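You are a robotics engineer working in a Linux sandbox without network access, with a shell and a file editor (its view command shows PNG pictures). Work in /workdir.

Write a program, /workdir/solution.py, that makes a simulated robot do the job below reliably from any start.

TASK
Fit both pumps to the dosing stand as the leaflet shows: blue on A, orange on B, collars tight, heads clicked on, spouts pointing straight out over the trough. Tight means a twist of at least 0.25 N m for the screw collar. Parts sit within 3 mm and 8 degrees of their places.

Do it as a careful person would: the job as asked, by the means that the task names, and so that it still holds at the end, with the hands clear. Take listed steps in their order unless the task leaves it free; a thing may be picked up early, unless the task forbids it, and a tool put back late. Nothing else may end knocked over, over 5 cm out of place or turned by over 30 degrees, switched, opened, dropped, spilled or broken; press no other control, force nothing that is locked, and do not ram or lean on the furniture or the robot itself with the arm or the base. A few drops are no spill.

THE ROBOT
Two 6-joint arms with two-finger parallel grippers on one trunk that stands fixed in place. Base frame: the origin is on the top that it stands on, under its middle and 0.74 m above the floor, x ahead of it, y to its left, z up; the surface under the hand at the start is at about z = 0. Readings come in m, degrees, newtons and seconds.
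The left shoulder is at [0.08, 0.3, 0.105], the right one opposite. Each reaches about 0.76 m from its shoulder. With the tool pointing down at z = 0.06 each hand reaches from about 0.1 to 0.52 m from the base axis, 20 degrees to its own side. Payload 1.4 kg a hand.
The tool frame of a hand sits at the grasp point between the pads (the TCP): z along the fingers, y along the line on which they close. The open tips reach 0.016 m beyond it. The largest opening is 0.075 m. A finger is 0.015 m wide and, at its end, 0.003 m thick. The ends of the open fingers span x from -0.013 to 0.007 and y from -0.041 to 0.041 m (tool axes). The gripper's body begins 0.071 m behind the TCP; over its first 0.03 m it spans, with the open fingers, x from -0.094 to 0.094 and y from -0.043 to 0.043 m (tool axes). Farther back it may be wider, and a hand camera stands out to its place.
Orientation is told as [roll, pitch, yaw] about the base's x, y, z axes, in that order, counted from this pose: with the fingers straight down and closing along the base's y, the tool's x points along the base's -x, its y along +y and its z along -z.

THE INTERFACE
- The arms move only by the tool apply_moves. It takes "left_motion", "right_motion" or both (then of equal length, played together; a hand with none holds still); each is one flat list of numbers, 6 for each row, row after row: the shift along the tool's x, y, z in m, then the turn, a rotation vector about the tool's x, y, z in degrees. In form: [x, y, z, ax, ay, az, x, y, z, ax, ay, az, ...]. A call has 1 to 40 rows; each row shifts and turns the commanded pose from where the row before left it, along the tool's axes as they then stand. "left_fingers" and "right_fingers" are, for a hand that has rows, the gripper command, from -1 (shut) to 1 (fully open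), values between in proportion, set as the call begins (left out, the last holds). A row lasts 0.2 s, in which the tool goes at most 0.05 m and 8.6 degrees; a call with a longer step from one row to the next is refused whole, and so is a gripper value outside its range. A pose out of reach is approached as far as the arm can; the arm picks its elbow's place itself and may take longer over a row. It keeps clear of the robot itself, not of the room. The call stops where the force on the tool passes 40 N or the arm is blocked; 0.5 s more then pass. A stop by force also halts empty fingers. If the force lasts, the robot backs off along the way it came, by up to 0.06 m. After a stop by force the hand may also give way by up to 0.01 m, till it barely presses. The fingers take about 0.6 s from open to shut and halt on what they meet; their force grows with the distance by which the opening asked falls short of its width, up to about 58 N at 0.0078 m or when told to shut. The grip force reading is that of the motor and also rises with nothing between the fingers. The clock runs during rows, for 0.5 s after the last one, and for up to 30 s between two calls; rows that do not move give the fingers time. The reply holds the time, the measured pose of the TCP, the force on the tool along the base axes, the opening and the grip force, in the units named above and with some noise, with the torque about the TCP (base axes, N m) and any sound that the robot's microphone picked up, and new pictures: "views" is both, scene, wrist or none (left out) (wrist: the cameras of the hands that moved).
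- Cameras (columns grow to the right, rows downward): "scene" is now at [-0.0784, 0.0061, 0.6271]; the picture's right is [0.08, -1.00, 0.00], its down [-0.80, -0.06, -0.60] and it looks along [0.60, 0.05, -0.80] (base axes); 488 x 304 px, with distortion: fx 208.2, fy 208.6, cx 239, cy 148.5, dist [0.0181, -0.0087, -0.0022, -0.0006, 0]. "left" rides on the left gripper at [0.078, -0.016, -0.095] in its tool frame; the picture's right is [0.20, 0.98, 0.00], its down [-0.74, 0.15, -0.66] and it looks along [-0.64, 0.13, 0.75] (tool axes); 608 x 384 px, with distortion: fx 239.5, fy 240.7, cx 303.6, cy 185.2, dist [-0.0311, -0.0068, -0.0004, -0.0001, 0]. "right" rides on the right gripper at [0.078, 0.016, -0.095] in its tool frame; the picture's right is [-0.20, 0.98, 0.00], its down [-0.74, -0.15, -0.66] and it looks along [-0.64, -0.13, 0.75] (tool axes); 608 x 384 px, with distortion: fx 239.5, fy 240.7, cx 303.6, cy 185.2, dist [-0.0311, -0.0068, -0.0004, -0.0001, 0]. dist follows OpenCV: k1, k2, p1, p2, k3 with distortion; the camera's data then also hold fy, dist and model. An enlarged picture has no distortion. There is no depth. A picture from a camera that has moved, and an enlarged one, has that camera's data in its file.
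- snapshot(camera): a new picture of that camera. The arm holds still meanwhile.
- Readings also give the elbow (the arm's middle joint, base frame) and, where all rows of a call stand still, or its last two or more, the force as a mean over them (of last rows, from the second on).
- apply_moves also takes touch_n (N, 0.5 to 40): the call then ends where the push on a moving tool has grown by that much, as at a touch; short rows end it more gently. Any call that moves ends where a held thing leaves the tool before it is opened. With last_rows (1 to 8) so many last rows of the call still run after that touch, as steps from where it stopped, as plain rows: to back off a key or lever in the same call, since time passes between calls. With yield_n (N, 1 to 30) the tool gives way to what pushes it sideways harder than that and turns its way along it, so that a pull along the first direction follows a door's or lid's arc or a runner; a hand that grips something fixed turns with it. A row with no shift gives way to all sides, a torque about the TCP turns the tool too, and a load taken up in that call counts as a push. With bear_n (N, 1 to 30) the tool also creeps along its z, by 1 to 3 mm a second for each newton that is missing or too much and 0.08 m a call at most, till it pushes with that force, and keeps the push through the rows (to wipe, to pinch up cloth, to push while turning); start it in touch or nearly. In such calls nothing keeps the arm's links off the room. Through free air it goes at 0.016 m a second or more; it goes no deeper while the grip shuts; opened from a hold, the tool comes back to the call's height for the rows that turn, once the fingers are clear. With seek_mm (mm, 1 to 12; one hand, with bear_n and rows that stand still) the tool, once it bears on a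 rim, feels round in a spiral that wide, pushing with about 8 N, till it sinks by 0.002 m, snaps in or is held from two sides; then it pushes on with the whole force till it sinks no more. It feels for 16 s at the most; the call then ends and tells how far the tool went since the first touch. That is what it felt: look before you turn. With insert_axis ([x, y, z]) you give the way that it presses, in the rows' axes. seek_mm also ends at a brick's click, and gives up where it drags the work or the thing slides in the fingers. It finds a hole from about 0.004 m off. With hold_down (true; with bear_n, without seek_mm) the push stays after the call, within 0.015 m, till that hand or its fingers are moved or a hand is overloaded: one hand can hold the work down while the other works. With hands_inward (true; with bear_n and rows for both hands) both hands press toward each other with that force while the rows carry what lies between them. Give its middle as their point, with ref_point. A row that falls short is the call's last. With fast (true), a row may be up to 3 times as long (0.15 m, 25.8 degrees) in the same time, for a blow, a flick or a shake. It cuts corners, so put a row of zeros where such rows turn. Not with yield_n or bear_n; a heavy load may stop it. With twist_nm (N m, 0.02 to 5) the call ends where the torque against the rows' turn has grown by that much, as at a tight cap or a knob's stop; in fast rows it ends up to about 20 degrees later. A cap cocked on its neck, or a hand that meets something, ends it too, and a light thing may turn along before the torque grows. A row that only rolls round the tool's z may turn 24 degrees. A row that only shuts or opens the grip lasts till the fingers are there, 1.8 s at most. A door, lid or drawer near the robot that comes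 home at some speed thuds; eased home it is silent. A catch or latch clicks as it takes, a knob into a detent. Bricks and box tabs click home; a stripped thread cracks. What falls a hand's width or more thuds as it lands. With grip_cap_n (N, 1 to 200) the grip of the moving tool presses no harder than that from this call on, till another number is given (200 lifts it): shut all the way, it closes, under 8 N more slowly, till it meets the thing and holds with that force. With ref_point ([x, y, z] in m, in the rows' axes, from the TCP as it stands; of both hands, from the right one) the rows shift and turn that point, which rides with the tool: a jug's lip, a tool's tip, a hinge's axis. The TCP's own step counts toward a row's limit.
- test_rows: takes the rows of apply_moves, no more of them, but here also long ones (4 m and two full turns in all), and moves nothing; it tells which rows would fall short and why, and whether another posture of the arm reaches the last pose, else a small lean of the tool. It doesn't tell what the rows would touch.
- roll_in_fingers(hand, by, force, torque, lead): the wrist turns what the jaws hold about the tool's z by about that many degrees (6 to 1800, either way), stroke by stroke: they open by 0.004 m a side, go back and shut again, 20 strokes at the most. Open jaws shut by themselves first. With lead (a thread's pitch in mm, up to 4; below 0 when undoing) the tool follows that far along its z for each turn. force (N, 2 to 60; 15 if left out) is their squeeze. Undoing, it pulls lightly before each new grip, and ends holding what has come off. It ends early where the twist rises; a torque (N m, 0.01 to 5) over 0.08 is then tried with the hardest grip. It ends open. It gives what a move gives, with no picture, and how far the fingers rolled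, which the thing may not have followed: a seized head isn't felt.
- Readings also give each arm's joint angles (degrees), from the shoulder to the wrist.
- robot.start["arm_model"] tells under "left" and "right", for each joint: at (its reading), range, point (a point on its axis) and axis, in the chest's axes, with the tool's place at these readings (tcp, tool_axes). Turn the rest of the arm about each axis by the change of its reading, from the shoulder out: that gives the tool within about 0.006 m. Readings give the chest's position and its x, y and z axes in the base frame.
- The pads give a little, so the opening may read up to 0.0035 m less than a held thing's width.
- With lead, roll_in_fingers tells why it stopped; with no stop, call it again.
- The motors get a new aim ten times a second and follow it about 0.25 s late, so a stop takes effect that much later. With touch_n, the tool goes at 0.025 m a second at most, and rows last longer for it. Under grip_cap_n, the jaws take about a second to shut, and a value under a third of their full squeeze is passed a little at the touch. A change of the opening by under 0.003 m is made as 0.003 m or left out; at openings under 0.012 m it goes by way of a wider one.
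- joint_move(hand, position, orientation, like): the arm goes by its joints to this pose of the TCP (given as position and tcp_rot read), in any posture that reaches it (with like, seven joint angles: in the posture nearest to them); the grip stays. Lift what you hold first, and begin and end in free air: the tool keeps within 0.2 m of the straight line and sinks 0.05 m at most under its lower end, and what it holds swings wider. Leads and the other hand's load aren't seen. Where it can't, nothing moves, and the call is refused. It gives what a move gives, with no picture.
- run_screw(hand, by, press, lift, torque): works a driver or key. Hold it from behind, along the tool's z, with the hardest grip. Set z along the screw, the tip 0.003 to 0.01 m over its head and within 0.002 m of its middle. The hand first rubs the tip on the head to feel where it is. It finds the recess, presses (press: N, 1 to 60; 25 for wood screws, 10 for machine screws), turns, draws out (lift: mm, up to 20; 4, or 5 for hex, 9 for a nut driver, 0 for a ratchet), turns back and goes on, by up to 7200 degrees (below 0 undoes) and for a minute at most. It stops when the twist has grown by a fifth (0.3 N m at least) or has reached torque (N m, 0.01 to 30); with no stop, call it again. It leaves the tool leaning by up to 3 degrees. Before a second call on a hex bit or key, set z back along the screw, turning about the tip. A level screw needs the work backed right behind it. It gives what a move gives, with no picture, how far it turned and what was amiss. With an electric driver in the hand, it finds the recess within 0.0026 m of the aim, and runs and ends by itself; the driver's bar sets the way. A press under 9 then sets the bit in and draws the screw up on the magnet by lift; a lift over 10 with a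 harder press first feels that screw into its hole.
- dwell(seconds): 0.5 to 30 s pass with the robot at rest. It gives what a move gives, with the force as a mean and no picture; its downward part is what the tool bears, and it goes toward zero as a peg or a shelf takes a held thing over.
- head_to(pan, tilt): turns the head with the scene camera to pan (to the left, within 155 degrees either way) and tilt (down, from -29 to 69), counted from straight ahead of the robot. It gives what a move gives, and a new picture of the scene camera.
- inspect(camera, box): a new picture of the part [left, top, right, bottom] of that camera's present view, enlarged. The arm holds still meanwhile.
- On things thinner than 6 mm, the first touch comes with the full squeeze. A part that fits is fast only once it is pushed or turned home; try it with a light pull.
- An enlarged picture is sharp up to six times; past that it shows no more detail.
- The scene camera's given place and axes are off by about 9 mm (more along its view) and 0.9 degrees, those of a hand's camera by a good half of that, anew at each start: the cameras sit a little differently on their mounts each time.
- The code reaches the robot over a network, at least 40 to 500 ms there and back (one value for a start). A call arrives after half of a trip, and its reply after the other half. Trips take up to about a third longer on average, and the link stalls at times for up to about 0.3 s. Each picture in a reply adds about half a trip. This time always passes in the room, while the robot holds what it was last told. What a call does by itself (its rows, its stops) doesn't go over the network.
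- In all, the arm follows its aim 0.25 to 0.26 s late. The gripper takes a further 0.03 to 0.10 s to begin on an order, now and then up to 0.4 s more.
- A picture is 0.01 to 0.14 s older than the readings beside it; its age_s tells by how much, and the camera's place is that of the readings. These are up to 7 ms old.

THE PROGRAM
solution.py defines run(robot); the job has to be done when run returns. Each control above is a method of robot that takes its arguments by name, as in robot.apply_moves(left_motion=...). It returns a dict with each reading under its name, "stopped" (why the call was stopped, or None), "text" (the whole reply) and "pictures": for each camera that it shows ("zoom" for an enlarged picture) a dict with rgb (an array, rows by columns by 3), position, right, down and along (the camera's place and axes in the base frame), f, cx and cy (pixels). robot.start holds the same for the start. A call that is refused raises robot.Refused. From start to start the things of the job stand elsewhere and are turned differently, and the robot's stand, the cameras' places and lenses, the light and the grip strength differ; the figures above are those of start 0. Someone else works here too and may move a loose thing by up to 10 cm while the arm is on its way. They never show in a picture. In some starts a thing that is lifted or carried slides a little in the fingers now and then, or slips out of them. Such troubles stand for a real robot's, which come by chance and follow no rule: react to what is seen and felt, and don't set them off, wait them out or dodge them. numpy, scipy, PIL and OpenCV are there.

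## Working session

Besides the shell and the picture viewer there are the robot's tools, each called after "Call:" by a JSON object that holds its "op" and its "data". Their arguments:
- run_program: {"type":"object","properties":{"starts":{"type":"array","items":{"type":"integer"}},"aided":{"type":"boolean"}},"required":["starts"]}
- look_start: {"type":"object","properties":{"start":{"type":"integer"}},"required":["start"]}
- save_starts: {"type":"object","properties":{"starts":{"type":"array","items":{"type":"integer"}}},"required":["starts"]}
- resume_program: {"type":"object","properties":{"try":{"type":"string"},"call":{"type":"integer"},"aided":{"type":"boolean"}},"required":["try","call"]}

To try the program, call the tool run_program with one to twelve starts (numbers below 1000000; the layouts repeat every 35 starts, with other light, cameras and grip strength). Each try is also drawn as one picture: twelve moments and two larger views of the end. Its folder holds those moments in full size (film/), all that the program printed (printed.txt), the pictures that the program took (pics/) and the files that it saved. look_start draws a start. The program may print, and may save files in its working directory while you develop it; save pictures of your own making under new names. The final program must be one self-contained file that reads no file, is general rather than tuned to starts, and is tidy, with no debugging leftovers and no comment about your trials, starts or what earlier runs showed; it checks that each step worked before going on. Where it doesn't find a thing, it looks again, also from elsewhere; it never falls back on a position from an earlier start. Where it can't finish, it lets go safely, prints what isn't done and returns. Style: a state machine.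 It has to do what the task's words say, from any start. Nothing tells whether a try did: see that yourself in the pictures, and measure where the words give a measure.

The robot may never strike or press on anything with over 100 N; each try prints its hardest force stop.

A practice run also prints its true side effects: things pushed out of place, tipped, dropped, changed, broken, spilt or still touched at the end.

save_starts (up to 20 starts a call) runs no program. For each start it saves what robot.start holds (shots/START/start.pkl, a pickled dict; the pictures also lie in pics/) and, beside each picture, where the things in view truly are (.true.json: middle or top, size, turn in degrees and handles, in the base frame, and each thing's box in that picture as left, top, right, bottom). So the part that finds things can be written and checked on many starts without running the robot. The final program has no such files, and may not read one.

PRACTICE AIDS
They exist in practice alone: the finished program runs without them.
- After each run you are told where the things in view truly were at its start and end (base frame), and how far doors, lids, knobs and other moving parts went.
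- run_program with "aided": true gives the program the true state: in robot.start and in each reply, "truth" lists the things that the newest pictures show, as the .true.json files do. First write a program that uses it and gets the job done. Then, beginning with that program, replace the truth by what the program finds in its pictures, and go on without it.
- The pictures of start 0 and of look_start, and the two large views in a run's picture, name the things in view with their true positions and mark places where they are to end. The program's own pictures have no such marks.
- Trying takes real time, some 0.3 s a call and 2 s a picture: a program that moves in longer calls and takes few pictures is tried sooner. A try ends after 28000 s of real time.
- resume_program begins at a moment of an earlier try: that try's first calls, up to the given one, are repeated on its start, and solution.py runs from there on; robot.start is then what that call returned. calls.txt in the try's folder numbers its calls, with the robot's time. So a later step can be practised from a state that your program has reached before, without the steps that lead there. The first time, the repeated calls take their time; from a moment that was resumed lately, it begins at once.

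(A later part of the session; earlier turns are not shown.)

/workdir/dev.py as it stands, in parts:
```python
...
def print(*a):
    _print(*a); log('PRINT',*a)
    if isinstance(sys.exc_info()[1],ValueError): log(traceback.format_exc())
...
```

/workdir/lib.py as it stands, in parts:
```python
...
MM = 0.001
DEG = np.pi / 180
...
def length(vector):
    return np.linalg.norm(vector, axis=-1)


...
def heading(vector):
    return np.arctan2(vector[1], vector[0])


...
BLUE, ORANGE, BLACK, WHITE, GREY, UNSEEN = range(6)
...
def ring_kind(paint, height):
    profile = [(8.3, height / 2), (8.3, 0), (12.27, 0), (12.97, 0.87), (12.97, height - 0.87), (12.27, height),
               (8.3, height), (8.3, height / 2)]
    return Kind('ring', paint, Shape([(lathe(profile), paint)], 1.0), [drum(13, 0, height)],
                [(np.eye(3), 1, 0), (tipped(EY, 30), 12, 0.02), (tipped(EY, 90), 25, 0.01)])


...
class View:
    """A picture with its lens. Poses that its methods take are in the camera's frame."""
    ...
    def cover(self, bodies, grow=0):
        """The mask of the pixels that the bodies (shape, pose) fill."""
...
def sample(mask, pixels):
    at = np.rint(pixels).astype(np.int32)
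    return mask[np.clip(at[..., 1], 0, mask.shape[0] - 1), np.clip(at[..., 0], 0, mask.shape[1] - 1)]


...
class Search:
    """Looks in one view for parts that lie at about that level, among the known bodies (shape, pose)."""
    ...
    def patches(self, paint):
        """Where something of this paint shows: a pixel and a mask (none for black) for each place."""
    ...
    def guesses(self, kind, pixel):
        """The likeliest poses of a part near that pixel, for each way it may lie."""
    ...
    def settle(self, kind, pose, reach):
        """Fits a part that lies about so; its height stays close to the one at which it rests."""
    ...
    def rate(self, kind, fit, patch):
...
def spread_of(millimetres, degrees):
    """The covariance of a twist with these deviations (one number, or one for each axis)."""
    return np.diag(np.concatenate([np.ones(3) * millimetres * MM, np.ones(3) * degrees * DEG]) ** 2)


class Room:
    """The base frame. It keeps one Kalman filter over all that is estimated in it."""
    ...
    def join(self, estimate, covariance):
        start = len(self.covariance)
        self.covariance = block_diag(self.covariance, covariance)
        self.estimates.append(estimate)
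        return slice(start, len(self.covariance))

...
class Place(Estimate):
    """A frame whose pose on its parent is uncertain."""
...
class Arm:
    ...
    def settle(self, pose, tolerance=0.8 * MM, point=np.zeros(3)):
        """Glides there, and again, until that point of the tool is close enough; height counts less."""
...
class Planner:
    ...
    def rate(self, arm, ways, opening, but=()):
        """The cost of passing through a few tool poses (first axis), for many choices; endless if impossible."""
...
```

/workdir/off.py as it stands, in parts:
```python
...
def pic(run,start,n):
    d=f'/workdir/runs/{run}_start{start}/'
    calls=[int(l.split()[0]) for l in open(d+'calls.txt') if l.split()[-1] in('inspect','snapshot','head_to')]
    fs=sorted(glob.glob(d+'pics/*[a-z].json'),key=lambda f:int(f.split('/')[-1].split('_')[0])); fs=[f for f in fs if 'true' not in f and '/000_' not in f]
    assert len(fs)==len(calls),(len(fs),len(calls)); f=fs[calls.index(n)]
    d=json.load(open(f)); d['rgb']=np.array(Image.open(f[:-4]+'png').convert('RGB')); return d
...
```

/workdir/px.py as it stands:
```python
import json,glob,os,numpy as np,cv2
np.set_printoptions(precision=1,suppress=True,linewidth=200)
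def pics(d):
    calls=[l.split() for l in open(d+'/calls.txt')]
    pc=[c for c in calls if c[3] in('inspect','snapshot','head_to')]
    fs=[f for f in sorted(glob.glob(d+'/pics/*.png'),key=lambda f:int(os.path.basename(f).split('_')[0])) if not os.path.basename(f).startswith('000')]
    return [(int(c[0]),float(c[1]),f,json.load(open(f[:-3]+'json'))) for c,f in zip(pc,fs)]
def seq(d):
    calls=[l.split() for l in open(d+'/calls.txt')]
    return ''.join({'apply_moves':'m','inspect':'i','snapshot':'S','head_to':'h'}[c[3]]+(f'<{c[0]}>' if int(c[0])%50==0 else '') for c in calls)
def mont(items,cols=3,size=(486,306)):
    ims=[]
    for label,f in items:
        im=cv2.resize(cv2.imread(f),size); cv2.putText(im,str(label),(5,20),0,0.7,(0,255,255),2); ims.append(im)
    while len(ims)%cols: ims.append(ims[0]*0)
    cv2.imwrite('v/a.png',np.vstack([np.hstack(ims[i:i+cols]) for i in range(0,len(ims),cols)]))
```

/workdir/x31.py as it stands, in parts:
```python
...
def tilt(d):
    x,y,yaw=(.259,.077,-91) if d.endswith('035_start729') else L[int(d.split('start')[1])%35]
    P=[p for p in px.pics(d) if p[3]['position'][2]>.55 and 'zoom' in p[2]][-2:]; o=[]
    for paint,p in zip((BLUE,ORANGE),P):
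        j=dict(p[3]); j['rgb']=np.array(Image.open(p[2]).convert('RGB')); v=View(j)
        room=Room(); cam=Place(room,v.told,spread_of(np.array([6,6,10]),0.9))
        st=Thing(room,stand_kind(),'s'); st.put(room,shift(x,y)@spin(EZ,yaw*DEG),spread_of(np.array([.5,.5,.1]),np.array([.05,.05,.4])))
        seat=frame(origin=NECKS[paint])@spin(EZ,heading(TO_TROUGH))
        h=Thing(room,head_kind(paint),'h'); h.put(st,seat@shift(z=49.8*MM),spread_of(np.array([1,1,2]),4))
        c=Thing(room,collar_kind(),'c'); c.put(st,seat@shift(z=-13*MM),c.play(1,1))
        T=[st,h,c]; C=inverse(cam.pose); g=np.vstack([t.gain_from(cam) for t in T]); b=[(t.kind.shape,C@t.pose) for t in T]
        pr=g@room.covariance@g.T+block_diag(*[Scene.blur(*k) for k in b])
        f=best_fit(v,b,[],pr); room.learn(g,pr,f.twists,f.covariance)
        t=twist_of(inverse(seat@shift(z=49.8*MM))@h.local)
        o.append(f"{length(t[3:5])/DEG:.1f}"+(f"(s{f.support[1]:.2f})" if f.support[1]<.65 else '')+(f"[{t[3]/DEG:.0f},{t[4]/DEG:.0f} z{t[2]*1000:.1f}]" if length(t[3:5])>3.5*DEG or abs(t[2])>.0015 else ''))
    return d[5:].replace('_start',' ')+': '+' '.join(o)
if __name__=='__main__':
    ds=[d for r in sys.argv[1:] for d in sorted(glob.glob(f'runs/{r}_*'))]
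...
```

Call:
{"op": "run_program", "data": {"starts": [1079,1073,1076,1056,1081,1070,1054,1058,1063,1069,1077,1084]}}

```text
start 1079: the program ran to its end; ended at 826 s after 490 calls; force stops 0; side effects: none; picture: runs/038_start1079/film.png
truly, at the start (base frame, m): dosing stand middle [0.267, 0.073, 0.057], turned -94.0 degrees; blue pump barrel middle [0.382, 0.236, 0.021], turned 170.0 degrees; blue stroke ring middle [0.342, -0.265, 0.012], turned -166.0 degrees; orange pump barrel middle [0.326, -0.169, 0.022], turned 77.0 degrees; orange stroke ring middle [0.258, 0.404, 0.022], turned 49.0 degrees; screw collar middle [0.24, 0.28, 0.018], turned -90.0 degrees; blue pump head middle [0.326, 0.363, 0.022], turned 158.0 degrees; screw collar middle [0.264, -0.121, 0.018], turned -157.0 degrees; orange pump head middle [0.256, -0.249, 0.022], turned -2.0 degrees; first pump parts board middle [0.29, 0.325, 0.055], turned -90.0 degrees; second pump parts board middle [0.29, -0.165, 0.055], turned -90.0 degrees; pump leaflet middle [0.548, 0.147, 0.133], turned -91.0 degrees
truly, at the end (base frame, m): dosing stand middle [0.267, 0.072, 0.057], turned -94.0 degrees; blue pump barrel middle [0.301, 0.125, 0.094], turned 45.0 degrees; blue stroke ring middle [0.301, 0.125, 0.127], turned -36.0 degrees; orange pump barrel middle [0.293, 0.006, 0.094], turned 136.0 degrees; orange stroke ring middle [0.292, 0.005, 0.134], turned -33.0 degrees; screw collar middle [0.301, 0.126, 0.111], turned -86.0 degrees; blue pump head middle [0.273, 0.127, 0.177], turned -95.0 degrees; screw collar middle [0.292, 0.006, 0.111], turned -142.0 degrees; orange pump head middle [0.265, 0.008, 0.177], turned -95.0 degrees; first pump parts board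 middle [0.29, 0.325, 0.055], turned -90.0 degrees
Both pumps are fitted.

start 1073: the program ran to its end; ended at 931 s after 627 calls; force stops 0; side effects: none; picture: runs/038_start1073/film.png
truly, at the start (base frame, m): dosing stand middle [0.302, -0.133, 0.057], turned -4.0 degrees; blue pump barrel middle [0.421, 0.125, 0.022], turned 11.0 degrees; blue stroke ring middle [0.234, -0.435, 0.012], turned 29.0 degrees; orange pump barrel middle [0.347, -0.321, 0.022], turned -30.0 degrees; orange stroke ring middle [0.444, 0.242, 0.013], turned 160.0 degrees; screw collar middle [0.267, 0.222, 0.018], turned -106.0 degrees; blue pump head middle [0.342, 0.028, 0.022], turned 11.0 degrees; screw collar middle [0.241, -0.345, 0.018], turned 173.0 degrees; orange pump head middle [0.448, -0.419, 0.022], turned 133.0 degrees; second pump parts board middle [0.337, -0.394, 0.055], turned -86.0 degrees; first pump parts board middle [0.331, 0.134, 0.055], turned -96.0 degrees; pump leaflet middle [0.598, -0.118, 0.133], turned -88.0 degrees
truly, at the end (base frame, m): dosing stand middle [0.302, -0.133, 0.057], turned -4.0 degrees; blue pump barrel middle [0.248, -0.099, 0.094], turned 12.0 degrees; blue stroke ring middle [0.248, -0.099, 0.127], turned -126.0 degrees; orange pump barrel middle [0.368, -0.108, 0.094], turned 115.0 degrees; orange stroke ring middle [0.368, -0.108, 0.134], turned -85.0 degrees; screw collar middle [0.368, -0.108, 0.111], turned -167.0 degrees; blue pump head middle [0.247, -0.126, 0.178], turned -3.0 degrees; screw collar middle [0.248, -0.099, 0.111], turned -116.0 degrees; orange pump head middle [0.366, -0.135, 0.178], turned -5.0 degrees; second pump parts board middle [0.337, -0.394, 0.055], turned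 -86.0 degrees
Setback with the ring of the orange pump: not found where expected: orange ring
Setback with the ring of the orange pump: not found where expected: orange ring
Both pumps are fitted.

start 1076: the program ran to its end; ended at 924 s after 547 calls; force stops 0; side effects: none; picture: runs/038_start1076/film.png
truly, at the start (base frame, m): dosing stand middle [0.33, 0.08, 0.057], turned -90.0 degrees; blue pump barrel middle [0.401, 0.263, 0.022], turned 139.0 degrees; blue stroke ring middle [0.351, -0.127, 0.014], turned -171.0 degrees; orange pump barrel middle [0.498, -0.127, 0.014], turned -11.0 degrees; orange stroke ring middle [0.416, 0.321, 0.022], turned 46.0 degrees; screw collar middle [0.293, 0.256, 0.018], turned 125.0 degrees; blue pump head middle [0.358, 0.446, 0.017], turned 171.0 degrees; screw collar middle [0.273, -0.101, 0.018], turned 103.0 degrees; orange pump head middle [0.387, -0.2, 0.022], turned 111.0 degrees; first pump parts board middle [0.332, 0.329, 0.055], turned -92.0 degrees; second pump parts board middle [0.34, -0.165, 0.055], turned -90.0 degrees; pump leaflet middle [0.598, 0.131, 0.133], turned -87.0 degrees
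truly, at the end (base frame, m): dosing stand middle [0.33, 0.08, 0.057], turned -90.0 degrees; blue pump barrel middle [0.359, 0.135, 0.094], turned 48.0 degrees; blue stroke ring middle [0.359, 0.136, 0.127], turned 176.0 degrees; orange pump barrel middle [0.359, 0.015, 0.094], turned -18.0 degrees; orange stroke ring middle [0.359, 0.016, 0.134], turned -65.0 degrees; screw collar middle [0.36, 0.136, 0.111], turned 88.0 degrees; blue pump head middle [0.332, 0.135, 0.177], turned -90.0 degrees; screw collar middle [0.359, 0.016, 0.111], turned 86.0 degrees; orange pump head middle [0.331, 0.016, 0.177], turned -91.0 degrees; first pump parts board middle [0.332, 0.329, 0.055], turned -92.0 degrees
Both pumps are fitted.

start 1056: the program ran to its end; ended at 1011 s after 578 calls; force stops 0; side effects: none; picture: runs/038_start1056/film.png
truly, at the start (base frame, m): dosing stand middle [0.202, -0.019, 0.057], turned -12.0 degrees; blue pump barrel middle [0.282, 0.23, 0.022], turned -47.0 degrees; blue stroke ring middle [0.383, -0.229, 0.014], turned -118.0 degrees; orange pump barrel middle [0.292, -0.234, 0.022], turned -1.0 degrees; orange stroke ring middle [0.276, 0.311, 0.022], turned -19.0 degrees; screw collar middle [0.224, 0.143, 0.018], turned -24.0 degrees; blue pump head middle [0.365, 0.253, 0.022], turned -94.0 degrees; screw collar middle [0.189, -0.198, 0.018], turned -171.0 degrees; orange pump head middle [0.267, -0.346, 0.022], turned 62.0 degrees; second pump parts board middle [0.286, -0.263, 0.055], turned -87.0 degrees; first pump parts board middle [0.29, 0.225, 0.055], turned -90.0 degrees; pump leaflet middle [0.517, -0.045, 0.133], turned -91.0 degrees
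truly, at the end (base frame, m): dosing stand middle [0.202, -0.019, 0.057], turned -12.0 degrees; blue pump barrel middle [0.154, 0.022, 0.094], turned 30.0 degrees; blue stroke ring middle [0.154, 0.022, 0.127], turned -92.0 degrees; orange pump barrel middle [0.271, -0.003, 0.094], turned 135.0 degrees; orange stroke ring middle [0.272, -0.002, 0.134], turned -107.0 degrees; screw collar middle [0.153, 0.022, 0.111], turned -36.0 degrees; blue pump head middle [0.148, -0.005, 0.178], turned -12.0 degrees; screw collar middle [0.271, -0.003, 0.111], turned -125.0 degrees; orange pump head middle [0.266, -0.03, 0.177], turned -12.0 degrees; second pump parts board middle [0.286, -0.263, 0.055], turned -87.0 degrees; first pump parts board middle [0.29, 0.225, 0.055], turned -90.0 degrees
Both pumps are fitted.

start 1081: the program ran to its end; ended at 970 s after 601 calls; force stops 0; side effects: none; picture: runs/038_start1081/film.png
truly, at the start (base frame, m): dosing stand middle [0.33, 0.08, 0.057], turned -90.0 degrees; blue pump barrel middle [0.427, 0.245, 0.022], turned 165.0 degrees; blue stroke ring middle [0.373, -0.248, 0.014], turned 35.0 degrees; orange pump barrel middle [0.35, -0.149, 0.022], turned -151.0 degrees; orange stroke ring middle [0.281, 0.433, 0.017], turned -81.0 degrees; screw collar middle [0.35, 0.243, 0.018], turned -79.0 degrees; blue pump head middle [0.386, 0.386, 0.022], turned 22.0 degrees; screw collar middle [0.231, -0.149, 0.016], turned 155.0 degrees; orange pump head middle [0.425, -0.235, 0.022], turned -3.0 degrees; first pump parts board middle [0.34, 0.325, 0.055], turned -90.0 degrees; second pump parts board middle [0.34, -0.165, 0.055], turned -90.0 degrees; pump leaflet middle [0.611, 0.023,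 0.133], turned -85.0 degrees
truly, at the end (base frame, m): dosing stand middle [0.33, 0.08, 0.057], turned -90.0 degrees; blue pump barrel middle [0.36, 0.137, 0.094], turned 83.0 degrees; blue stroke ring middle [0.36, 0.137, 0.127], turned 96.0 degrees; orange pump barrel middle [0.361, 0.016, 0.094], turned 147.0 degrees; orange stroke ring middle [0.36, 0.016, 0.134], turned 148.0 degrees; screw collar middle [0.36, 0.016, 0.111], turned -126.0 degrees; blue pump head middle [0.333, 0.136, 0.178], turned -90.0 degrees; screw collar middle [0.36, 0.136, 0.111], turned -85.0 degrees; orange pump head middle [0.333, 0.016, 0.177], turned -90.0 degrees; first pump parts board middle [0.34, 0.325, 0.055], turned -90.0 degrees
Both pumps are fitted.

start 1070: the program ran to its end; ended at 920 s after 511 calls; force stops 0; side effects: none; picture: runs/038_start1070/film.png
truly, at the start (base frame, m): dosing stand middle [0.275, -0.014, 0.057], turned -84.0 degrees; blue pump barrel middle [0.278, 0.161, 0.022], turned 84.0 degrees; blue stroke ring middle [0.237, -0.335, 0.012], turned -67.0 degrees; orange pump barrel middle [0.499, -0.221, 0.014], turned -157.0 degrees; orange stroke ring middle [0.335, 0.346, 0.013], turned -8.0 degrees; screw collar middle [0.261, 0.278, 0.018], turned 45.0 degrees; blue pump head middle [0.428, 0.343, 0.015], turned -127.0 degrees; screw collar middle [0.303, -0.202, 0.018], turned -38.0 degrees; orange pump head middle [0.39, -0.337, 0.022], turned 119.0 degrees; second pump parts board middle [0.343, -0.259, 0.055], turned -91.0 degrees; first pump parts board middle [0.34, 0.225, 0.055], turned -90.0 degrees; pump leaflet middle [0.606, -0.006, 0.133], turned -91.0 degrees
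truly, at the end (base frame, m): dosing stand middle [0.275, -0.014, 0.057], turned -84.0 degrees; blue pump barrel middle [0.299, 0.046, 0.094], turned 20.0 degrees; blue stroke ring middle [0.299, 0.046, 0.127], turned 128.0 degrees; orange pump barrel middle [0.312, -0.074, 0.094], turned -113.0 degrees; orange stroke ring middle [0.312, -0.074, 0.134], turned -105.0 degrees; screw collar middle [0.299, 0.045, 0.111], turned -40.0 degrees; blue pump head middle [0.272, 0.043, 0.177], turned -83.0 degrees; screw collar middle [0.312, -0.074, 0.111], turned -34.0 degrees; orange pump head middle [0.285, -0.077, 0.178], turned -84.0 degrees; second pump parts board middle [0.343, -0.259, 0.055], turned -91.0 degrees; first pump parts board middle [0.34, 0.225, 0.055], turned -90.0 degrees
Setback with the barrel of the orange pump: stopped in row 5 (right hand): the held thing left the tool; the commanded pose is now the measured one
Both pumps are fitted.

start 1054: the program ran to its end; ended at 961 s after 635 calls; force stops 0; side effects: none; picture: runs/038_start1054/film.png
truly, at the start (base frame, m): dosing stand middle [0.306, -0.005, 0.057], turned -157.0 degrees; blue pump barrel middle [0.414, 0.145, 0.024], turned 141.0 degrees; blue stroke ring middle [0.448, -0.331, 0.014], turned -92.0 degrees; orange pump barrel middle [0.352, -0.178, 0.022], turned 95.0 degrees; orange stroke ring middle [0.468, 0.26, 0.013], turned -90.0 degrees; screw collar middle [0.23, 0.171, 0.016], turned -77.0 degrees; blue pump head middle [0.29, 0.317, 0.022], turned 113.0 degrees; screw collar middle [0.235, -0.227, 0.017], turned 38.0 degrees; orange pump head middle [0.379, -0.295, 0.022], turned -152.0 degrees; second pump parts board middle [0.345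, -0.26, 0.055], turned -81.0 degrees; first pump parts board middle [0.34, 0.225, 0.055], turned -90.0 degrees; pump leaflet middle [0.602, -0.014, 0.133], turned -90.0 degrees
truly, at the end (base frame, m): dosing stand middle [0.306, -0.005, 0.057], turned -157.0 degrees; blue pump barrel middle [0.37, -0.012, 0.094], turned 67.0 degrees; blue stroke ring middle [0.369, -0.012, 0.127], turned -51.0 degrees; orange pump barrel middle [0.258, -0.057, 0.094], turned 71.0 degrees; orange stroke ring middle [0.258, -0.057, 0.134], turned 148.0 degrees; screw collar middle [0.369, -0.011, 0.111], turned -148.0 degrees; blue pump head middle [0.36, 0.013, 0.177], turned -158.0 degrees; screw collar middle [0.259, -0.057, 0.111], turned 111.0 degrees; orange pump head middle [0.248, -0.032, 0.177], turned -157.0 degrees; second pump parts board middle [0.345, -0.26, 0.055], turned -81.0 degrees; first pump parts board middle [0.34, 0.225, 0.055], turned -90.0 degrees
Setback with the ring of the blue pump: not found where expected: orange ring
Setback with the ring of the orange pump: not found where expected: orange ring
Setback with the ring of the orange pump: not found where expected: orange ring
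Both pumps are fitted.

start 1058: the program ran to its end; ended at 1030 s after 588 calls; force stops 0; side effects: none; picture: runs/038_start1058/film.png
truly, at the start (base frame, m): dosing stand middle [0.355, -0.027, 0.057], turned -88.0 degrees; blue pump barrel middle [0.278, 0.247, 0.022], turned 142.0 degrees; blue stroke ring middle [0.395, -0.191, 0.014], turned 102.0 degrees; orange pump barrel middle [0.346, -0.282, 0.022], turned -71.0 degrees; orange stroke ring middle [0.276, 0.318, 0.022], turned -21.0 degrees; screw collar middle [0.254, 0.155, 0.018], turned -64.0 degrees; blue pump head middle [0.392, 0.267, 0.022], turned 47.0 degrees; screw collar middle [0.258, -0.239, 0.018], turned -121.0 degrees; orange pump head middle [0.44, -0.342, 0.022], turned 141.0 degrees; second pump parts board middle [0.34, -0.265, 0.055], turned -90.0 degrees; first pump parts board middle [0.34, 0.225, 0.055], turned -90.0 degrees; pump leaflet middle [0.56, 0.054, 0.133], turned -91.0 degrees
truly, at the end (base frame, m): dosing stand middle [0.355, -0.027, 0.057], turned -89.0 degrees; blue pump barrel middle [0.384, 0.03, 0.094], turned 40.0 degrees; blue stroke ring middle [0.383, 0.029, 0.127], turned -154.0 degrees; orange pump barrel middle [0.387, -0.09, 0.094], turned 58.0 degrees; orange stroke ring middle [0.387, -0.089, 0.134], turned -98.0 degrees; screw collar middle [0.384, 0.03, 0.111], turned -78.0 degrees; blue pump head middle [0.356, 0.028, 0.177], turned -88.0 degrees; screw collar middle [0.387, -0.09, 0.111], turned -90.0 degrees; orange pump head middle [0.36, -0.09, 0.177], turned -89.0 degrees; second pump parts board middle [0.34, -0.265, 0.055], turned -90.0 degrees; first pump parts board middle [0.34, 0.225, 0.055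], turned -90.0 degrees
Setback with the ring of the blue pump: neither hand can take it
Both pumps are fitted.

start 1063: the program ran to its end; ended at 959 s after 546 calls; force stops 0; side effects: none; picture: runs/038_start1063/film.png
truly, at the start (base frame, m): dosing stand middle [0.237, -0.076, 0.057], turned 16.0 degrees; blue pump barrel middle [0.252, 0.278, 0.02], turned -55.0 degrees; blue stroke ring middle [0.336, -0.406, 0.011], turned 70.0 degrees; orange pump barrel middle [0.244, -0.371, 0.022], turned 14.0 degrees; orange stroke ring middle [0.248, 0.163, 0.022], turned 36.0 degrees; screw collar middle [0.18, 0.143, 0.017], turned -101.0 degrees; blue pump head middle [0.413, 0.195, 0.016], turned 87.0 degrees; screw collar middle [0.2, -0.31, 0.018], turned 27.0 degrees; orange pump head middle [0.34, -0.319, 0.022], turned 102.0 degrees; second pump parts board middle [0.293, -0.304, 0.055], turned -90.0 degrees; first pump parts board middle [0.286, 0.182, 0.055], turned -89.0 degrees; pump leaflet middle [0.567, -0.115, 0.133], turned -74.0 degrees
truly, at the end (base frame, m): dosing stand middle [0.237, -0.076, 0.057], turned 15.0 degrees; blue pump barrel middle [0.176, -0.061, 0.094], turned 12.0 degrees; blue stroke ring middle [0.176, -0.06, 0.127], turned -115.0 degrees; orange pump barrel middle [0.291, -0.03, 0.094], turned 146.0 degrees; orange stroke ring middle [0.29, -0.029, 0.134], turned 14.0 degrees; screw collar middle [0.291, -0.03, 0.111], turned -163.0 degrees; blue pump head middle [0.183, -0.087, 0.177], turned 16.0 degrees; screw collar middle [0.175, -0.062, 0.111], turned 7.0 degrees; orange pump head middle [0.298, -0.056, 0.178], turned 15.0 degrees; second pump parts board middle [0.293,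 -0.304, 0.055], turned -90.0 degrees
Both pumps are fitted.

start 1069: the program ran to its end; ended at 925 s after 545 calls; force stops 0; side effects: none; picture: runs/038_start1069/film.png
truly, at the start (base frame, m): dosing stand middle [0.275, 0.023, 0.057], turned 150.0 degrees; blue pump barrel middle [0.375, 0.255, 0.022], turned 128.0 degrees; blue stroke ring middle [0.257, -0.139, 0.014], turned 131.0 degrees; orange pump barrel middle [0.451, -0.153, 0.019], turned 49.0 degrees; orange stroke ring middle [0.322, 0.392, 0.013], turned -171.0 degrees; screw collar middle [0.292, 0.224, 0.018], turned -87.0 degrees; blue pump head middle [0.274, 0.286, 0.022], turned -98.0 degrees; screw collar middle [0.25, -0.313, 0.015], turned -99.0 degrees; orange pump head middle [0.423, -0.307, 0.022], turned -76.0 degrees; first pump parts board middle [0.34, 0.272, 0.055], turned -87.0 degrees; second pump parts board middle [0.345, -0.211, 0.055], turned -89.0 degrees; pump leaflet middle [0.574, 0.039, 0.133], turned -89.0 degrees
truly, at the end (base frame, m): dosing stand middle [0.275, 0.023, 0.057], turned 150.0 degrees; blue pump barrel middle [0.309, -0.03, 0.094], turned 14.0 degrees; blue stroke ring middle [0.308, -0.03, 0.127], turned 114.0 degrees; orange pump barrel middle [0.205, 0.03, 0.094], turned 102.0 degrees; orange stroke ring middle [0.205, 0.03, 0.134], turned -47.0 degrees; screw collar middle [0.309, -0.031, 0.111], turned -133.0 degrees; blue pump head middle [0.322, -0.006, 0.177], turned 151.0 degrees; screw collar middle [0.204, 0.029, 0.111], turned 17.0 degrees; orange pump head middle [0.219, 0.053, 0.177], turned 150.0 degrees; first pump parts board middle [0.34, 0.272, 0.055], turned -87.0 degrees
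Setback with the barrel of the orange pump: the right arm has no free way
Both pumps are fitted.

start 1077: the program ran to its end; ended at 935 s after 572 calls; force stops 0; side effects: none; picture: runs/038_start1077/film.png
truly, at the start (base frame, m): dosing stand middle [0.243, -0.057, 0.057], turned 2.0 degrees; blue pump barrel middle [0.283, 0.277, 0.02], turned -24.0 degrees; blue stroke ring middle [0.41, -0.251, 0.011], turned 103.0 degrees; orange pump barrel middle [0.356, -0.2, 0.02], turned 63.0 degrees; orange stroke ring middle [0.44, 0.214, 0.022], turned 22.0 degrees; screw collar middle [0.317, 0.083, 0.018], turned 34.0 degrees; blue pump head middle [0.382, 0.2, 0.022], turned 175.0 degrees; screw collar middle [0.422, -0.364, 0.018], turned -142.0 degrees; orange pump head middle [0.301, -0.374, 0.022], turned -89.0 degrees; second pump parts board middle [0.327, -0.326, 0.055], turned -65.0 degrees; first pump parts board middle [0.345, 0.171, 0.055], turned -93.0 degrees; pump leaflet middle [0.611, -0.132, 0.133], turned -96.0 degrees
truly, at the end (base frame, m): dosing stand middle [0.243, -0.057, 0.057], turned 2.0 degrees; blue pump barrel middle [0.186, -0.029, 0.094], turned 31.0 degrees; blue stroke ring middle [0.185, -0.029, 0.127], turned -159.0 degrees; orange pump barrel middle [0.305, -0.025, 0.094], turned 89.0 degrees; orange stroke ring middle [0.305, -0.024, 0.134], turned -29.0 degrees; screw collar middle [0.186, -0.029, 0.111], turned -1.0 degrees; blue pump head middle [0.187, -0.056, 0.177], turned 2.0 degrees; screw collar middle [0.306, -0.025, 0.111], turned -102.0 degrees; orange pump head middle [0.306, -0.052, 0.177], turned 2.0 degrees; second pump parts board middle [0.327, -0.326, 0.055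], turned -65.0 degrees
Both pumps are fitted.

start 1084: the program ran to its end; ended at 1475 s after 748 calls; force stops 0; side effects: none; picture: runs/038_start1084/film.png
truly, at the start (base frame, m): dosing stand middle [0.22, -0.07, 0.057], turned 42.0 degrees; blue pump barrel middle [0.214, 0.279, 0.02], turned -165.0 degrees; blue stroke ring middle [0.321, -0.256, 0.014], turned 173.0 degrees; orange pump barrel middle [0.286, -0.373, 0.022], turned 175.0 degrees; orange stroke ring middle [0.406, 0.248, 0.013], turned -87.0 degrees; screw collar middle [0.203, 0.126, 0.018], turned 161.0 degrees; blue pump head middle [0.312, 0.254, 0.022], turned -36.0 degrees; screw collar middle [0.215, -0.367, 0.018], turned 34.0 degrees; orange pump head middle [0.384, -0.423, 0.022], turned 25.0 degrees; second pump parts board middle [0.282, -0.338, 0.055], turned -83.0 degrees; first pump parts board middle [0.284, 0.189, 0.055], turned -88.0 degrees; pump leaflet middle [0.572, -0.1, 0.133], turned -98.0 degrees
truly, at the end (base frame, m): dosing stand middle [0.22, -0.07, 0.057], turned 42.0 degrees; blue stroke ring middle [0.159, -0.084, 0.127], turned 25.0 degrees; orange pump barrel middle [0.247, -0.004, 0.094], turned -155.0 degrees; orange stroke ring middle [0.247, -0.005, 0.134], turned 59.0 degrees; screw collar middle [0.158, -0.085, 0.111], turned 102.0 degrees; blue pump head middle [0.176, -0.105, 0.178], turned 42.0 degrees; screw collar middle [0.248, -0.005, 0.111], turned 147.0 degrees; orange pump head middle [0.265, -0.024, 0.177], turned 42.0 degrees; second pump parts board middle [0.282, -0.338, 0.055], turned -83.0 degrees; first pump parts board middle [0.284, 0.189, 0.055], turned -88.0 degrees
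Setback with the ring of the orange pump: not found where expected: orange ring
Setback with the ring of the orange pump: it is not to be seen
Setback with the ring of the orange pump: not found where expected: orange ring
Setback with the ring of the orange pump: neither hand can take it
Setback with the ring of the orange pump: not found where expected: orange ring
Setback with the ring of the orange pump: not found where expected: orange ring
Setback with the ring of the orange pump: not found where expected: orange ring
Setback with the ring of the orange pump: not found where expected: orange ring
Setback with the ring of the orange pump: a pose is out of reach
Setback with the ring of the orange pump: neither hand can take it
Setback with the ring of the orange pump: not found where expected: orange ring
Setback with the ring of the orange pump: not found where expected: orange ring
Both pumps are fitted.
```

```bash
cd /workdir
OMP_NUM_THREADS=1 timeout 300 python3 x31.py 038; rm -f v/a.png; python3 - <<'EOF'
from px import *
d='runs/038_start1084'; s=seq(d); print(s[s.index('<450>'):s.index('<700>')])
P=[p for p in pics(d) if 475<=p[0]<=680 and 'zoom' in p[2] and p[3]['position'][2]<.55]
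print(len(P)); mont([(p[0],p[2]) for p in P[:30]],6,(243,153))
EOF
```

```text
038 1054: 4.0[4,-0 z0.9] 3.3 | 038 1056: 2.2 1.7 | 038 1058: 0.2 1.5 | 038 1063: 1.1 1.1 | 038 1069: 1.2 1.4 | 038 1070: 0.6 1.7 | 038 1073: 5.3[-5,-1 z0.2] 0.6 | 038 1076: 0.5 1.7 | 038 1077: 3.0 3.3 | 038 1079: 0.3 1.3 | 038 1081: 0.7 0.2 | 038 1084: 1.8 1.6
<450>immSiSmSiiiSmmSimmmmmmSmSiiiSmmSSSiiiiSmmSimmSiSmS<500>iiiiSmmSimmSiSmSiiiiSmmSimmSiSmSiiiiSmmSimmSiSmSii<550>iiSmmSimmimmmSmSiiiSmmSSSiiiiSmmSimmSiSmSiiiiSmmSi<600>mmSiSmSiiiSmmSimmimmmmmimiSmiimiimmmmmmmiimmmmiimm<650>mmmmmiimmmmmmmiimmSimmmmmmimmmimiSmmiimmmmmmmiimmm
26
```

View /workdir/v/a.png

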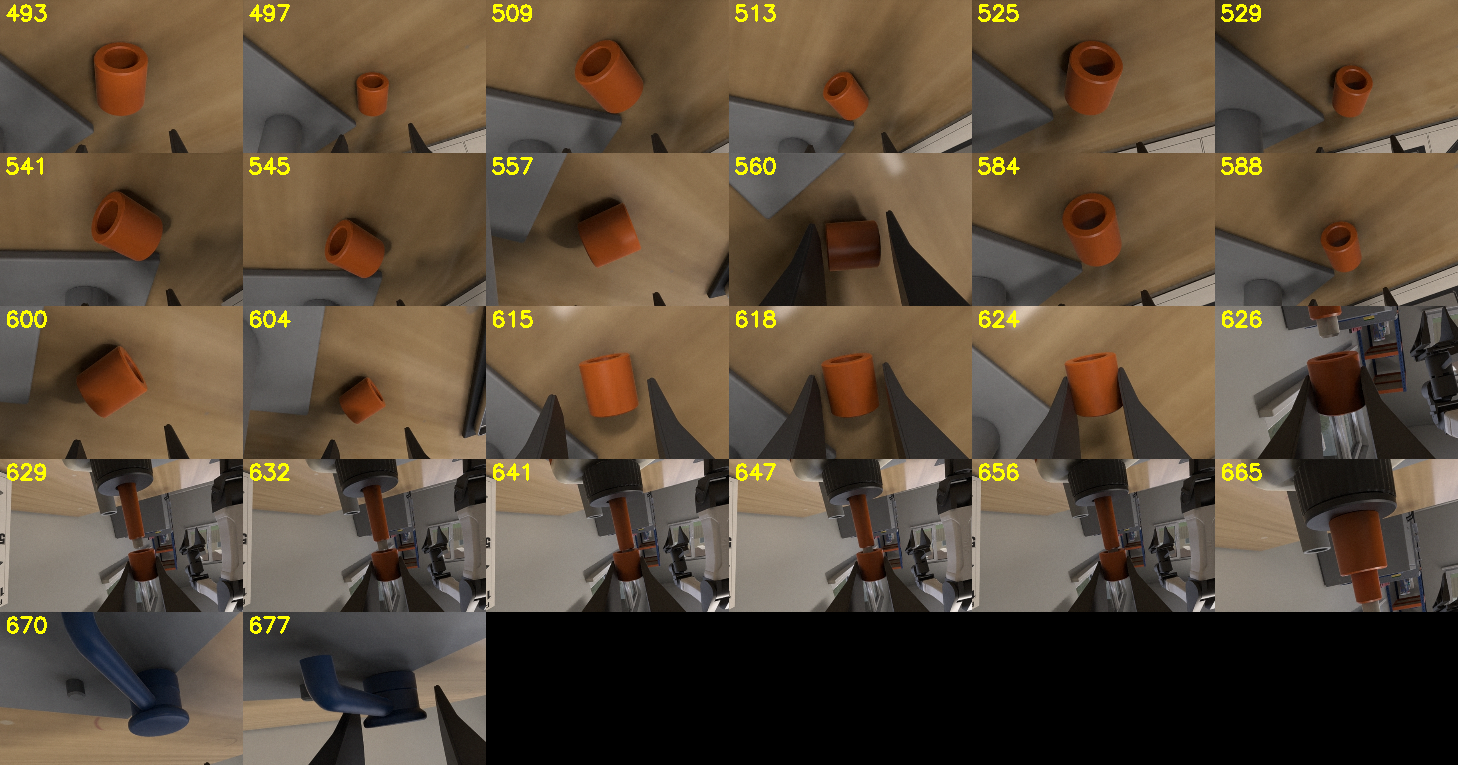

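```bash
cd /workdir && sed -n '133,235p' src/50_scene.py; grep -n "def ring_kind" -A12 src/25_models.py; rm -f v/a.png; python3 - <<'EOF'
from px import *
d='runs/038_start1084'
P=[p for p in pics(d) if p[0] in (489,503,504,520,536,595)]
mont([(p[0],p[2]) for p in P],3,(400,250))
EOF
```

```text
    def search(self, camera):
        """Looks all round with that camera, also for what is missing."""
        view = camera.take()
        verdicts = self.refine(view, self.things())
        self.unseen[self.in_sight(camera, camera.pose)] *= 0.1
        self.find_parts([view])
        return verdicts

    def find_fixtures(self):
        view = self.camera.take()
        verdicts = self.refine(view, [thing for thing in self.fixtures if thing.known])
        missing = [thing for thing in self.fixtures if not verdicts.get(thing, thing.known)]
        for thing in missing:
            thing.known = False
        for thing in missing:
            pose, support = find_fixture(view, thing.kind, *self.ranges[thing], self.bodies(self.camera, self.parts))
            thing.put(self.room, on_table(*pose[:2, 3], heading(pose[:, 0])), self.STANDING)
            thing.known = support > 0.6
        self.refine(view, [thing for thing in missing if thing.known])

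    def loose_parts(self):
        return [part for part in self.parts if part.known and part.parent is self.room]

    def missing_parts(self):
        return [part for part in self.parts if not part.known]

    def survey(self):
        """Looks over the whole table with the head's camera."""
        self.find_fixtures()
        views = [self.camera.take(tile) for tile in self.TILES]
        verdicts = [self.refine(view, self.things()) for view in views]
        for part in self.loose_parts():
            votes = [verdict[part] for verdict in verdicts if part in verdict]
            part.known = any(votes) or not votes
        self.find_parts(views)
        self.unseen[:] = 1.0
        self.search(self.camera)

    def sightings(self, view, paint, near=None):
        """For each patch of that paint, how each missing kind would explain it."""
        kinds = dict.fromkeys(part.kind for part in self.missing_parts() if part.kind.paint == paint)
        found = []
        for level in (0.0, CANISTER_TOP) if kinds else ():
            search = Search(view, self.bodies(view.camera), self.ground, level)
            for pixel, patch in search.patches(paint):
                if near is None or length(view.ground(pixel, near[2]) - near) < 0.045:
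                    found += [(kind, search.sighting(kind, pixel, patch)) for kind in kinds]
        return [(sighting.score, kind, sighting, view) for kind, sighting in found if sighting]

    def find_parts(self, views):
        """Seeks the missing parts in these views, and confirms each find in an enlarged picture."""
        for paint in (BLUE, ORANGE, BLACK):
            leads = [lead for view in views for lead in self.sightings(view, paint)]
            tried = []
            for score, kind, sighting, view in sorted(leads, key=lambda lead: -lead[0]):
                spot = carry(sighting.pose, kind.anchor)
                if score < 0.4 or all(part.kind is not kind for part in self.missing_parts()):
                    continue
                if any(length(spot - old) < 0.025 for old in tried):
                    continue
                tried.append(spot)
                close = view.camera.take(np.vstack([carry(sighting.pose, kind.shape.corners),
                                                    spot + grid([-0.04, 0.04], [-0.04, 0.04], [0])]))
                self.refine(close, self.things())
                score, kind, sighting, _ = max(self.sightings(close, paint, spot), key=lambda lead: lead[0],
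                                               default=(0, None, None, None))
                if score + self.leniency > (0.58 if paint == BLACK else 0.66):
                    part = next(part for part in self.missing_parts() if part.kind is kind)
                    part.put(close.camera, inverse(close.pose) @ sighting.pose, sighting.covariance + spread_of(0.5, 1))
                    part.attach(self.room)
                    part.known = True
77:def ring_kind(paint, height):
78-    profile = [(8.3, height / 2), (8.3, 0), (12.27, 0), (12.97, 0.87), (12.97, height - 0.87), (12.27, height),
79-               (8.3, height), (8.3, height / 2)]
80-    return Kind('ring', paint, Shape([(lathe(profile), paint)], 1.0), [drum(13, 0, height)],
81-                [(np.eye(3), 1, 0), (tipped(EY, 30), 12, 0.02), (tipped(EY, 90), 25, 0.01)])
82-
83-
84-def head_kind(paint):
85-    profile = [(0, 9), (5.2, 9), (5.2, 0.2), (14.75, 0.2), (14.75, 21.3), (17.3, 23), (17.85, 24.7), (17.5, 26),
86-               (15.5, 27), (0, 27)]
87-    spout = pipe([(13, 17.8, 4.6), (63, 15.9, 4.6), (66, 13.8, 4.5), (68.6, 4.5, 4.5)])
88-    return Kind('head', paint, Shape([(lathe(profile), paint), (spout, paint)], 1.2),
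89-                [drum(15, 0, 22), drum(18, 22, 27), drum(4.7, 10, 70, (0, 0, 18.3), tipped(EY, 92.3)),
```

View /workdir/v/a.png

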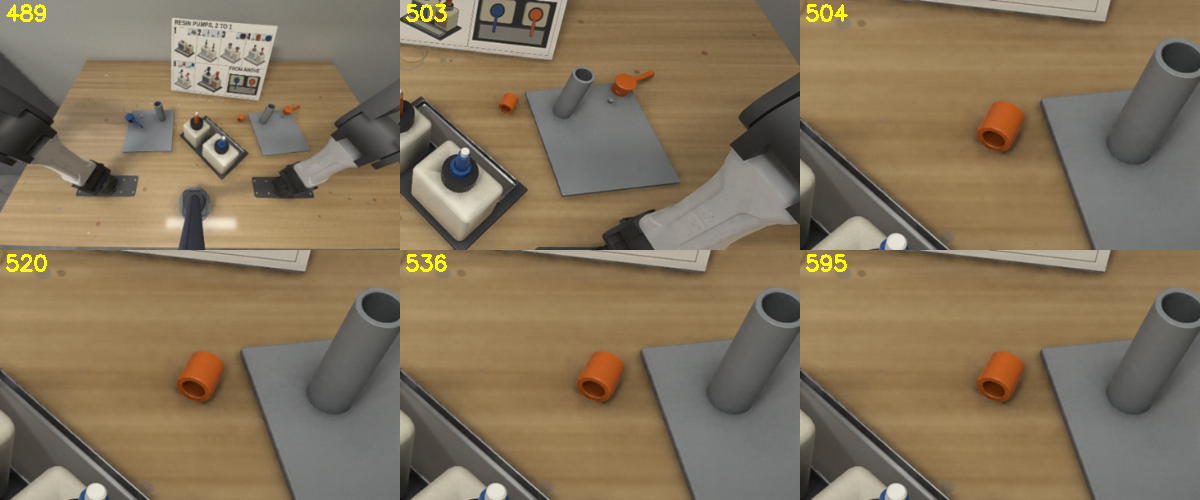

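```bash
cd /workdir && awk '/^class Search/{f=1} f' src/35_finder.py; awk '/^class Sighting/{f=1} /^class Search/{f=0} f' src/35_finder.py; grep -n "support\|hits" src/30_vision.py
```

```text
class Search:
    """Looks in one view for parts that lie at about that level, among the known bodies (shape, pose)."""

    def __init__(self, view, known, ground, level):
        self.view, self.ground, self.level = view, ground, level
        self.height = level + 20 * MM
        self.to_camera = inverse(view.pose)
        self.known = [(shape, self.to_camera @ pose) for shape, pose in known]
        rows, columns = np.mgrid[0:view.height:4, 0:view.width:4]
        pixels = np.stack([columns, rows], -1).reshape(-1, 2) + 1.5
        spots, floor = view.ground(pixels, self.height), view.ground(pixels, level)
        floor[:, 2] = np.minimum(ground(floor), level + 10 * MM) + 2 * MM
        nearby = (((spots[:, :2] > TABLE[0]) & (spots[:, :2] < TABLE[1])).all(1) & (floor[:, 2] > level)
                  & (unit(view.pose[:3, 3] - spots)[:, 2] > 0.38))
        nearby, self.blocked, covered = (
            cv2.resize(mask.reshape(rows.shape).astype(np.float32), (view.width, view.height)) > 0.5
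            for mask in (nearby, *[view.hidden(carry(self.to_camera, p), self.known) for p in (spots, floor)]))
        self.open = nearby & ~self.blocked    # Where a loose part would show.
        self.bare = self.open & ~covered      # Where, without one, a light surface would.
        logs = np.log(view.rgb + 10)
        redness, blueness = logs[..., 0] - logs[..., 1], logs[..., 2] - logs[..., 0]
        table = self.open if self.open.sum() > 100 else np.ones_like(self.open)
        self.masks = {ORANGE: redness > np.clip(np.percentile(redness[table], 80) + 0.2, 0.36, 0.56),
                      BLUE: blueness > np.clip(np.percentile(blueness[table], 90) + 0.25, 0.3, 0.5)}

    def scale(self, point):
        """Pixels for a metre at that point of the room."""
        return self.view.focal[0] / max(carry(self.to_camera, point)[2], 0.03)

    def patches(self, paint):
        """Where something of this paint shows: a pixel and a mask (none for black) for each place."""
        if paint == BLACK:
            return [(pixel, None) for pixel in self.dark_spots()]
        mask = cv2.morphologyEx(self.masks[paint].astype(np.uint8), cv2.MORPH_CLOSE, np.ones((3, 3), np.uint8))
        count, labels, stats, middles = cv2.connectedComponentsWithStats(mask)
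        seen = np.bincount(labels[self.open], minlength=count)
        found = []
        for k in np.argsort(-seen[1:])[:8] + 1:
            area = seen[k] / self.scale(self.view.ground(middles[k], self.height)) ** 2
            if area > (7 * MM) ** 2 and seen[k] > max(12, 0.25 * stats[k, cv2.CC_STAT_AREA]):
                found.append((middles[k], labels == k))
        return found

    def dark_spots(self):
        """The pixels where a collar's width of the table is darker than all round it."""
        spots = grid(*[np.arange(*ends, 0.003) for ends in TABLE.T], [self.height])
        points = carry(self.to_camera, spots).reshape(len(np.unique(spots[:, 0])), -1, 3)
        pixels = self.view.pixels(points)
        valid = (self.view.shows(points) & sample(self.bare, pixels)).astype(np.float32)
        dark = sample(self.view.contrasts(1.0)[..., BLACK], pixels)
        away = length(grid(*[np.arange(-13, 14) * 3.0] * 2)).reshape(27, 27)
        shares, means = [], []
        for area in (away < 21, (away > 28) & (away < 39)):
            shares.append(cv2.filter2D(valid, -1, area / area.sum()))
            means.append(cv2.filter2D(dark * valid, -1, area / area.sum()) / np.maximum(shares[-1], 0.01))
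        depth = (means[0] - means[1]) * (shares[0] > 0.45) * (shares[1] > 0.3)
        peaks = (depth >= cv2.dilate(depth, np.ones((15, 15), np.uint8))) & (depth > 0.45)
        return pixels[peaks][np.argsort(-depth[peaks])[:5]]

    def resting(self, kind, rotation, pixel):
        """The pose in which a part, so turned, shows at that pixel and lies on what is under it."""
        offsets = (kind.shape.points[::9] - kind.anchor) @ rotation.T
        lowest = self.view.ground(pixel, self.level - offsets[:, 2].min())
        upward = (self.view.pose[:3, 3] - lowest) / (self.view.pose[2, 3] - lowest[2])
        spots = lowest + np.arange(20)[:, None] * MM * upward
        points = spots[:, None] + offsets
        free = (points[..., 2] - self.ground(points)).min(1) > -0.6 * MM
        return frame(rotation, spots[free.argmax()] - rotation @ kind.anchor)

    def guesses(self, kind, pixel):
        """The likeliest poses of a part near that pixel, for each way it may lie."""
        step = max(3 * MM * self.scale(self.view.ground(pixel, self.height)), 1.5)
        shifts = grid(*[np.arange(-5, 6) * step] * 2)
        for rest, count, oddness in kind.rests:
            height = self.level + 4 * MM - ((kind.shape.corners - kind.anchor) @ rest.T)[:, 2].min()
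            spot = self.view.ground(pixel, height)
            trials = []
            for yaw in np.arange(count) * 2 * np.pi / count:
                rotation = turn(EZ * yaw) @ rest
                pose = self.to_camera @ frame(rotation, spot - rotation @ kind.anchor)
                pixels, normals, paints = outline_of(self.view, kind.shape, pose)
                pixels = pixels + shifts[:, None]
                steps = self.view.step_across(pixels, normals, paints, round(max(step, 2.0)))
                scores = np.where(sample(self.blocked, pixels), 0.35, steps).mean(1)
                trials.append((scores.max(), rotation, pixel + shifts[scores.argmax()]))
            scores = np.array([trial[0] for trial in trials])
            peaks = (scores >= np.roll(scores, 1)) & (scores >= np.roll(scores, -1)) & (scores > 0.15)
            for k in [k for k in np.argsort(-scores) if peaks[k]][:2]:
                yield self.resting(kind, *trials[k][1:]), oddness

    def settle(self, kind, pose, reach):
        """Fits a part that lies about so; its height stays close to the one at which it rests."""
        spread = np.zeros((6, 6))
        spread[:3, :3] = pose[:3, :3].T * (0.01, 0.01, 0.002)
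        spread[3:, 3:] = np.eye(3) * 0.25
        spread[:3, 3:] = np.cross(kind.anchor, spread[3:, 3:]).T
        return Fit(self.view, [(kind.shape, self.to_camera @ pose)], self.known, spread @ spread.T,
                   narrowing(reach * self.scale(pose[:3, 3]), 3.0))

    def blackness(self, filled):
        """The share of these pixels that is darker than the table about them, even if it gleams."""
        about = cv2.dilate(filled.astype(np.uint8), np.ones((int(np.sqrt(filled.sum())) | 1,) * 2, np.uint8)) > 0
        inside, about = filled & self.bare, about & ~filled & self.bare
        if inside.sum() <= 0.3 * filled.sum() or not about.any():
            return 0.0
        light = self.view.rgb.max(2)
        return np.interp(light[inside] / np.percentile(light[about], 65), (0.72, 0.95), (1, 0)).mean()

    def rate(self, kind, fit, patch):
        edges = fit.edges[0]
        if len(edges.points) < 15:
            return 0.0
        filled = self.view.cover([(kind.shape, fit.poses[0])])
        outer = edges.outline & ~sample(filled, edges.pixels + 2.5 * edges.normals)
        sharp = self.view.step_across(edges.pixels[outer], edges.normals[outer], edges.paint[outer], 2)
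        sharp = np.where(edges.paint[outer] == WHITE, np.abs(sharp), sharp)    # In shade, white may be the darker.
        score = 0.5 * sharp.sum() / (outer.sum() + 2) + 0.5 * fit.support[0]
        if patch is None:
            score *= self.blackness(filled)
        else:
            filled = cv2.dilate(filled.astype(np.uint8), np.ones((3, 3), np.uint8)) > 0
            score *= (patch & filled & self.open).sum() / (patch & self.open).sum()
        return score * (0.7 + 0.3 * min(1.0, 1.3 * len(edges.points) / edges.expected))

    def sighting(self, kind, pixel, patch):
        """The pose of a part of this kind that best explains a patch, if any."""
        trials = []
        for pose, oddness in self.guesses(kind, pixel):
            fit = self.settle(kind, pose, 7 * MM)
            trials.append((self.rate(kind, fit, patch) - oddness, fit))
        if not trials:
            return None
        score, fit = max(trials, key=lambda trial: trial[0])
        pixel = self.view.pixels(carry(fit.poses[0], kind.anchor))
        fit = self.settle(kind, self.resting(kind, (self.view.pose @ fit.poses[0])[:3, :3], pixel), 0)
        return Sighting(score, self.view.pose @ fit.poses[0], fit.covariance)
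class Sighting:
    """A part as found in one picture: its pose in the room and how well it explains the picture."""

    def __init__(self, score, pose, covariance):
        self.score, self.pose, self.covariance = score, pose, covariance


200:        self.hits = np.array([(odds > 0.2).sum() for odds in self.odds])
201:        self.support = self.hits / np.maximum([len(odds) for odds in self.odds], 1)
224:                 for k in np.argsort(-scores)[:1 if fits[0].support.min() > 0.85 else 4]]
```

```bash
cd /workdir && cat > x32.py <<'EOF'
from off import *
kind=ring_kind(ORANGE,27)
def trials(run,start,n):
    v=View(pic(run,start,n)); v.camera=Place(Room(),v.told,spread_of(1,1)); s=Search(v,[],lambda p:np.zeros(p.shape[:-1]),0.0)
    pixel,patch=min(s.patches(ORANGE),key=lambda p:length(p[0]-(v.width/2,v.height/2)))
    o=[]
    for pose,odd in s.guesses(kind,pixel):
        f=s.settle(kind,pose,7*MM); e=f.edges[0]; P=v.pose@f.poses[0]
        filled=v.cover([(kind.shape,f.poses[0])]); outer=e.outline&~sample(filled,e.pixels+2.5*e.normals)
        o.append(f"{np.degrees(np.arccos(pose[2,2])):.0f}/{heading(pose[:,2])/DEG%180:.0f}>{np.degrees(np.arccos(P[2,2])):.0f}/{heading(P[:,2])/DEG%180:.0f} r{s.rate(kind,f,patch)-odd:.2f} in{(f.odds[0][~outer]>.2).mean():.2f}")
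    print(n,' | '.join(o))
if __name__=='__main__':
    for n in (504,520,536,595,497,545,604): trials('038',1084,n)
EOF
python3 x32.py 2>&1 | tail -8
```

```text
504 0/0>19/138 r0.80 in0.21 | 30/150>17/137 r0.78 in0.21 | 30/150>28/158 r0.26 in0.39 | 90/58>85/58 r0.44 in0.80 | 90/65>95/60 r0.52 in0.91
520 0/0>17/137 r0.80 in0.20 | 30/150>15/138 r0.79 in0.21 | 30/150>28/157 r0.27 in0.41 | 90/58>90/63 r0.38 in0.77 | 90/65>96/62 r0.46 in1.00
536 0/0>17/138 r0.80 in0.21 | 30/150>16/138 r0.78 in0.19 | 30/150>28/157 r0.27 in0.41 | 90/58>88/61 r0.41 in0.86 | 90/65>86/57 r0.44 in0.81
595 0/0>16/136 r0.81 in0.21 | 30/150>15/135 r0.78 in0.21 | 30/150>28/157 r0.27 in0.39 | 90/58>89/63 r0.47 in0.86 | 90/65>90/59 r0.46 in1.00
497 0/0>15/39 r0.61 in0.46 | 30/150>20/143 r0.61 in0.11 | 30/150>17/19 r0.51 in0.42 | 90/65>103/70 r0.26 in0.51 | 90/72>86/60 r0.42 in0.89
545 0/0>15/120 r0.28 in0.29 | 30/60>42/60 r0.40 in0.79 | 30/90>49/70 r0.40 in0.29 | 90/14>95/179 r0.26 in0.30 | 90/7>100/170 r0.37 in0.52
604 0/0>10/176 r0.44 in0.29 | 30/60>47/59 r0.54 in0.21 | 30/30>35/42 r0.26 in0.44 | 90/137>85/145 r0.75 in0.92 | 90/130>96/145 r0.71 in0.90
```

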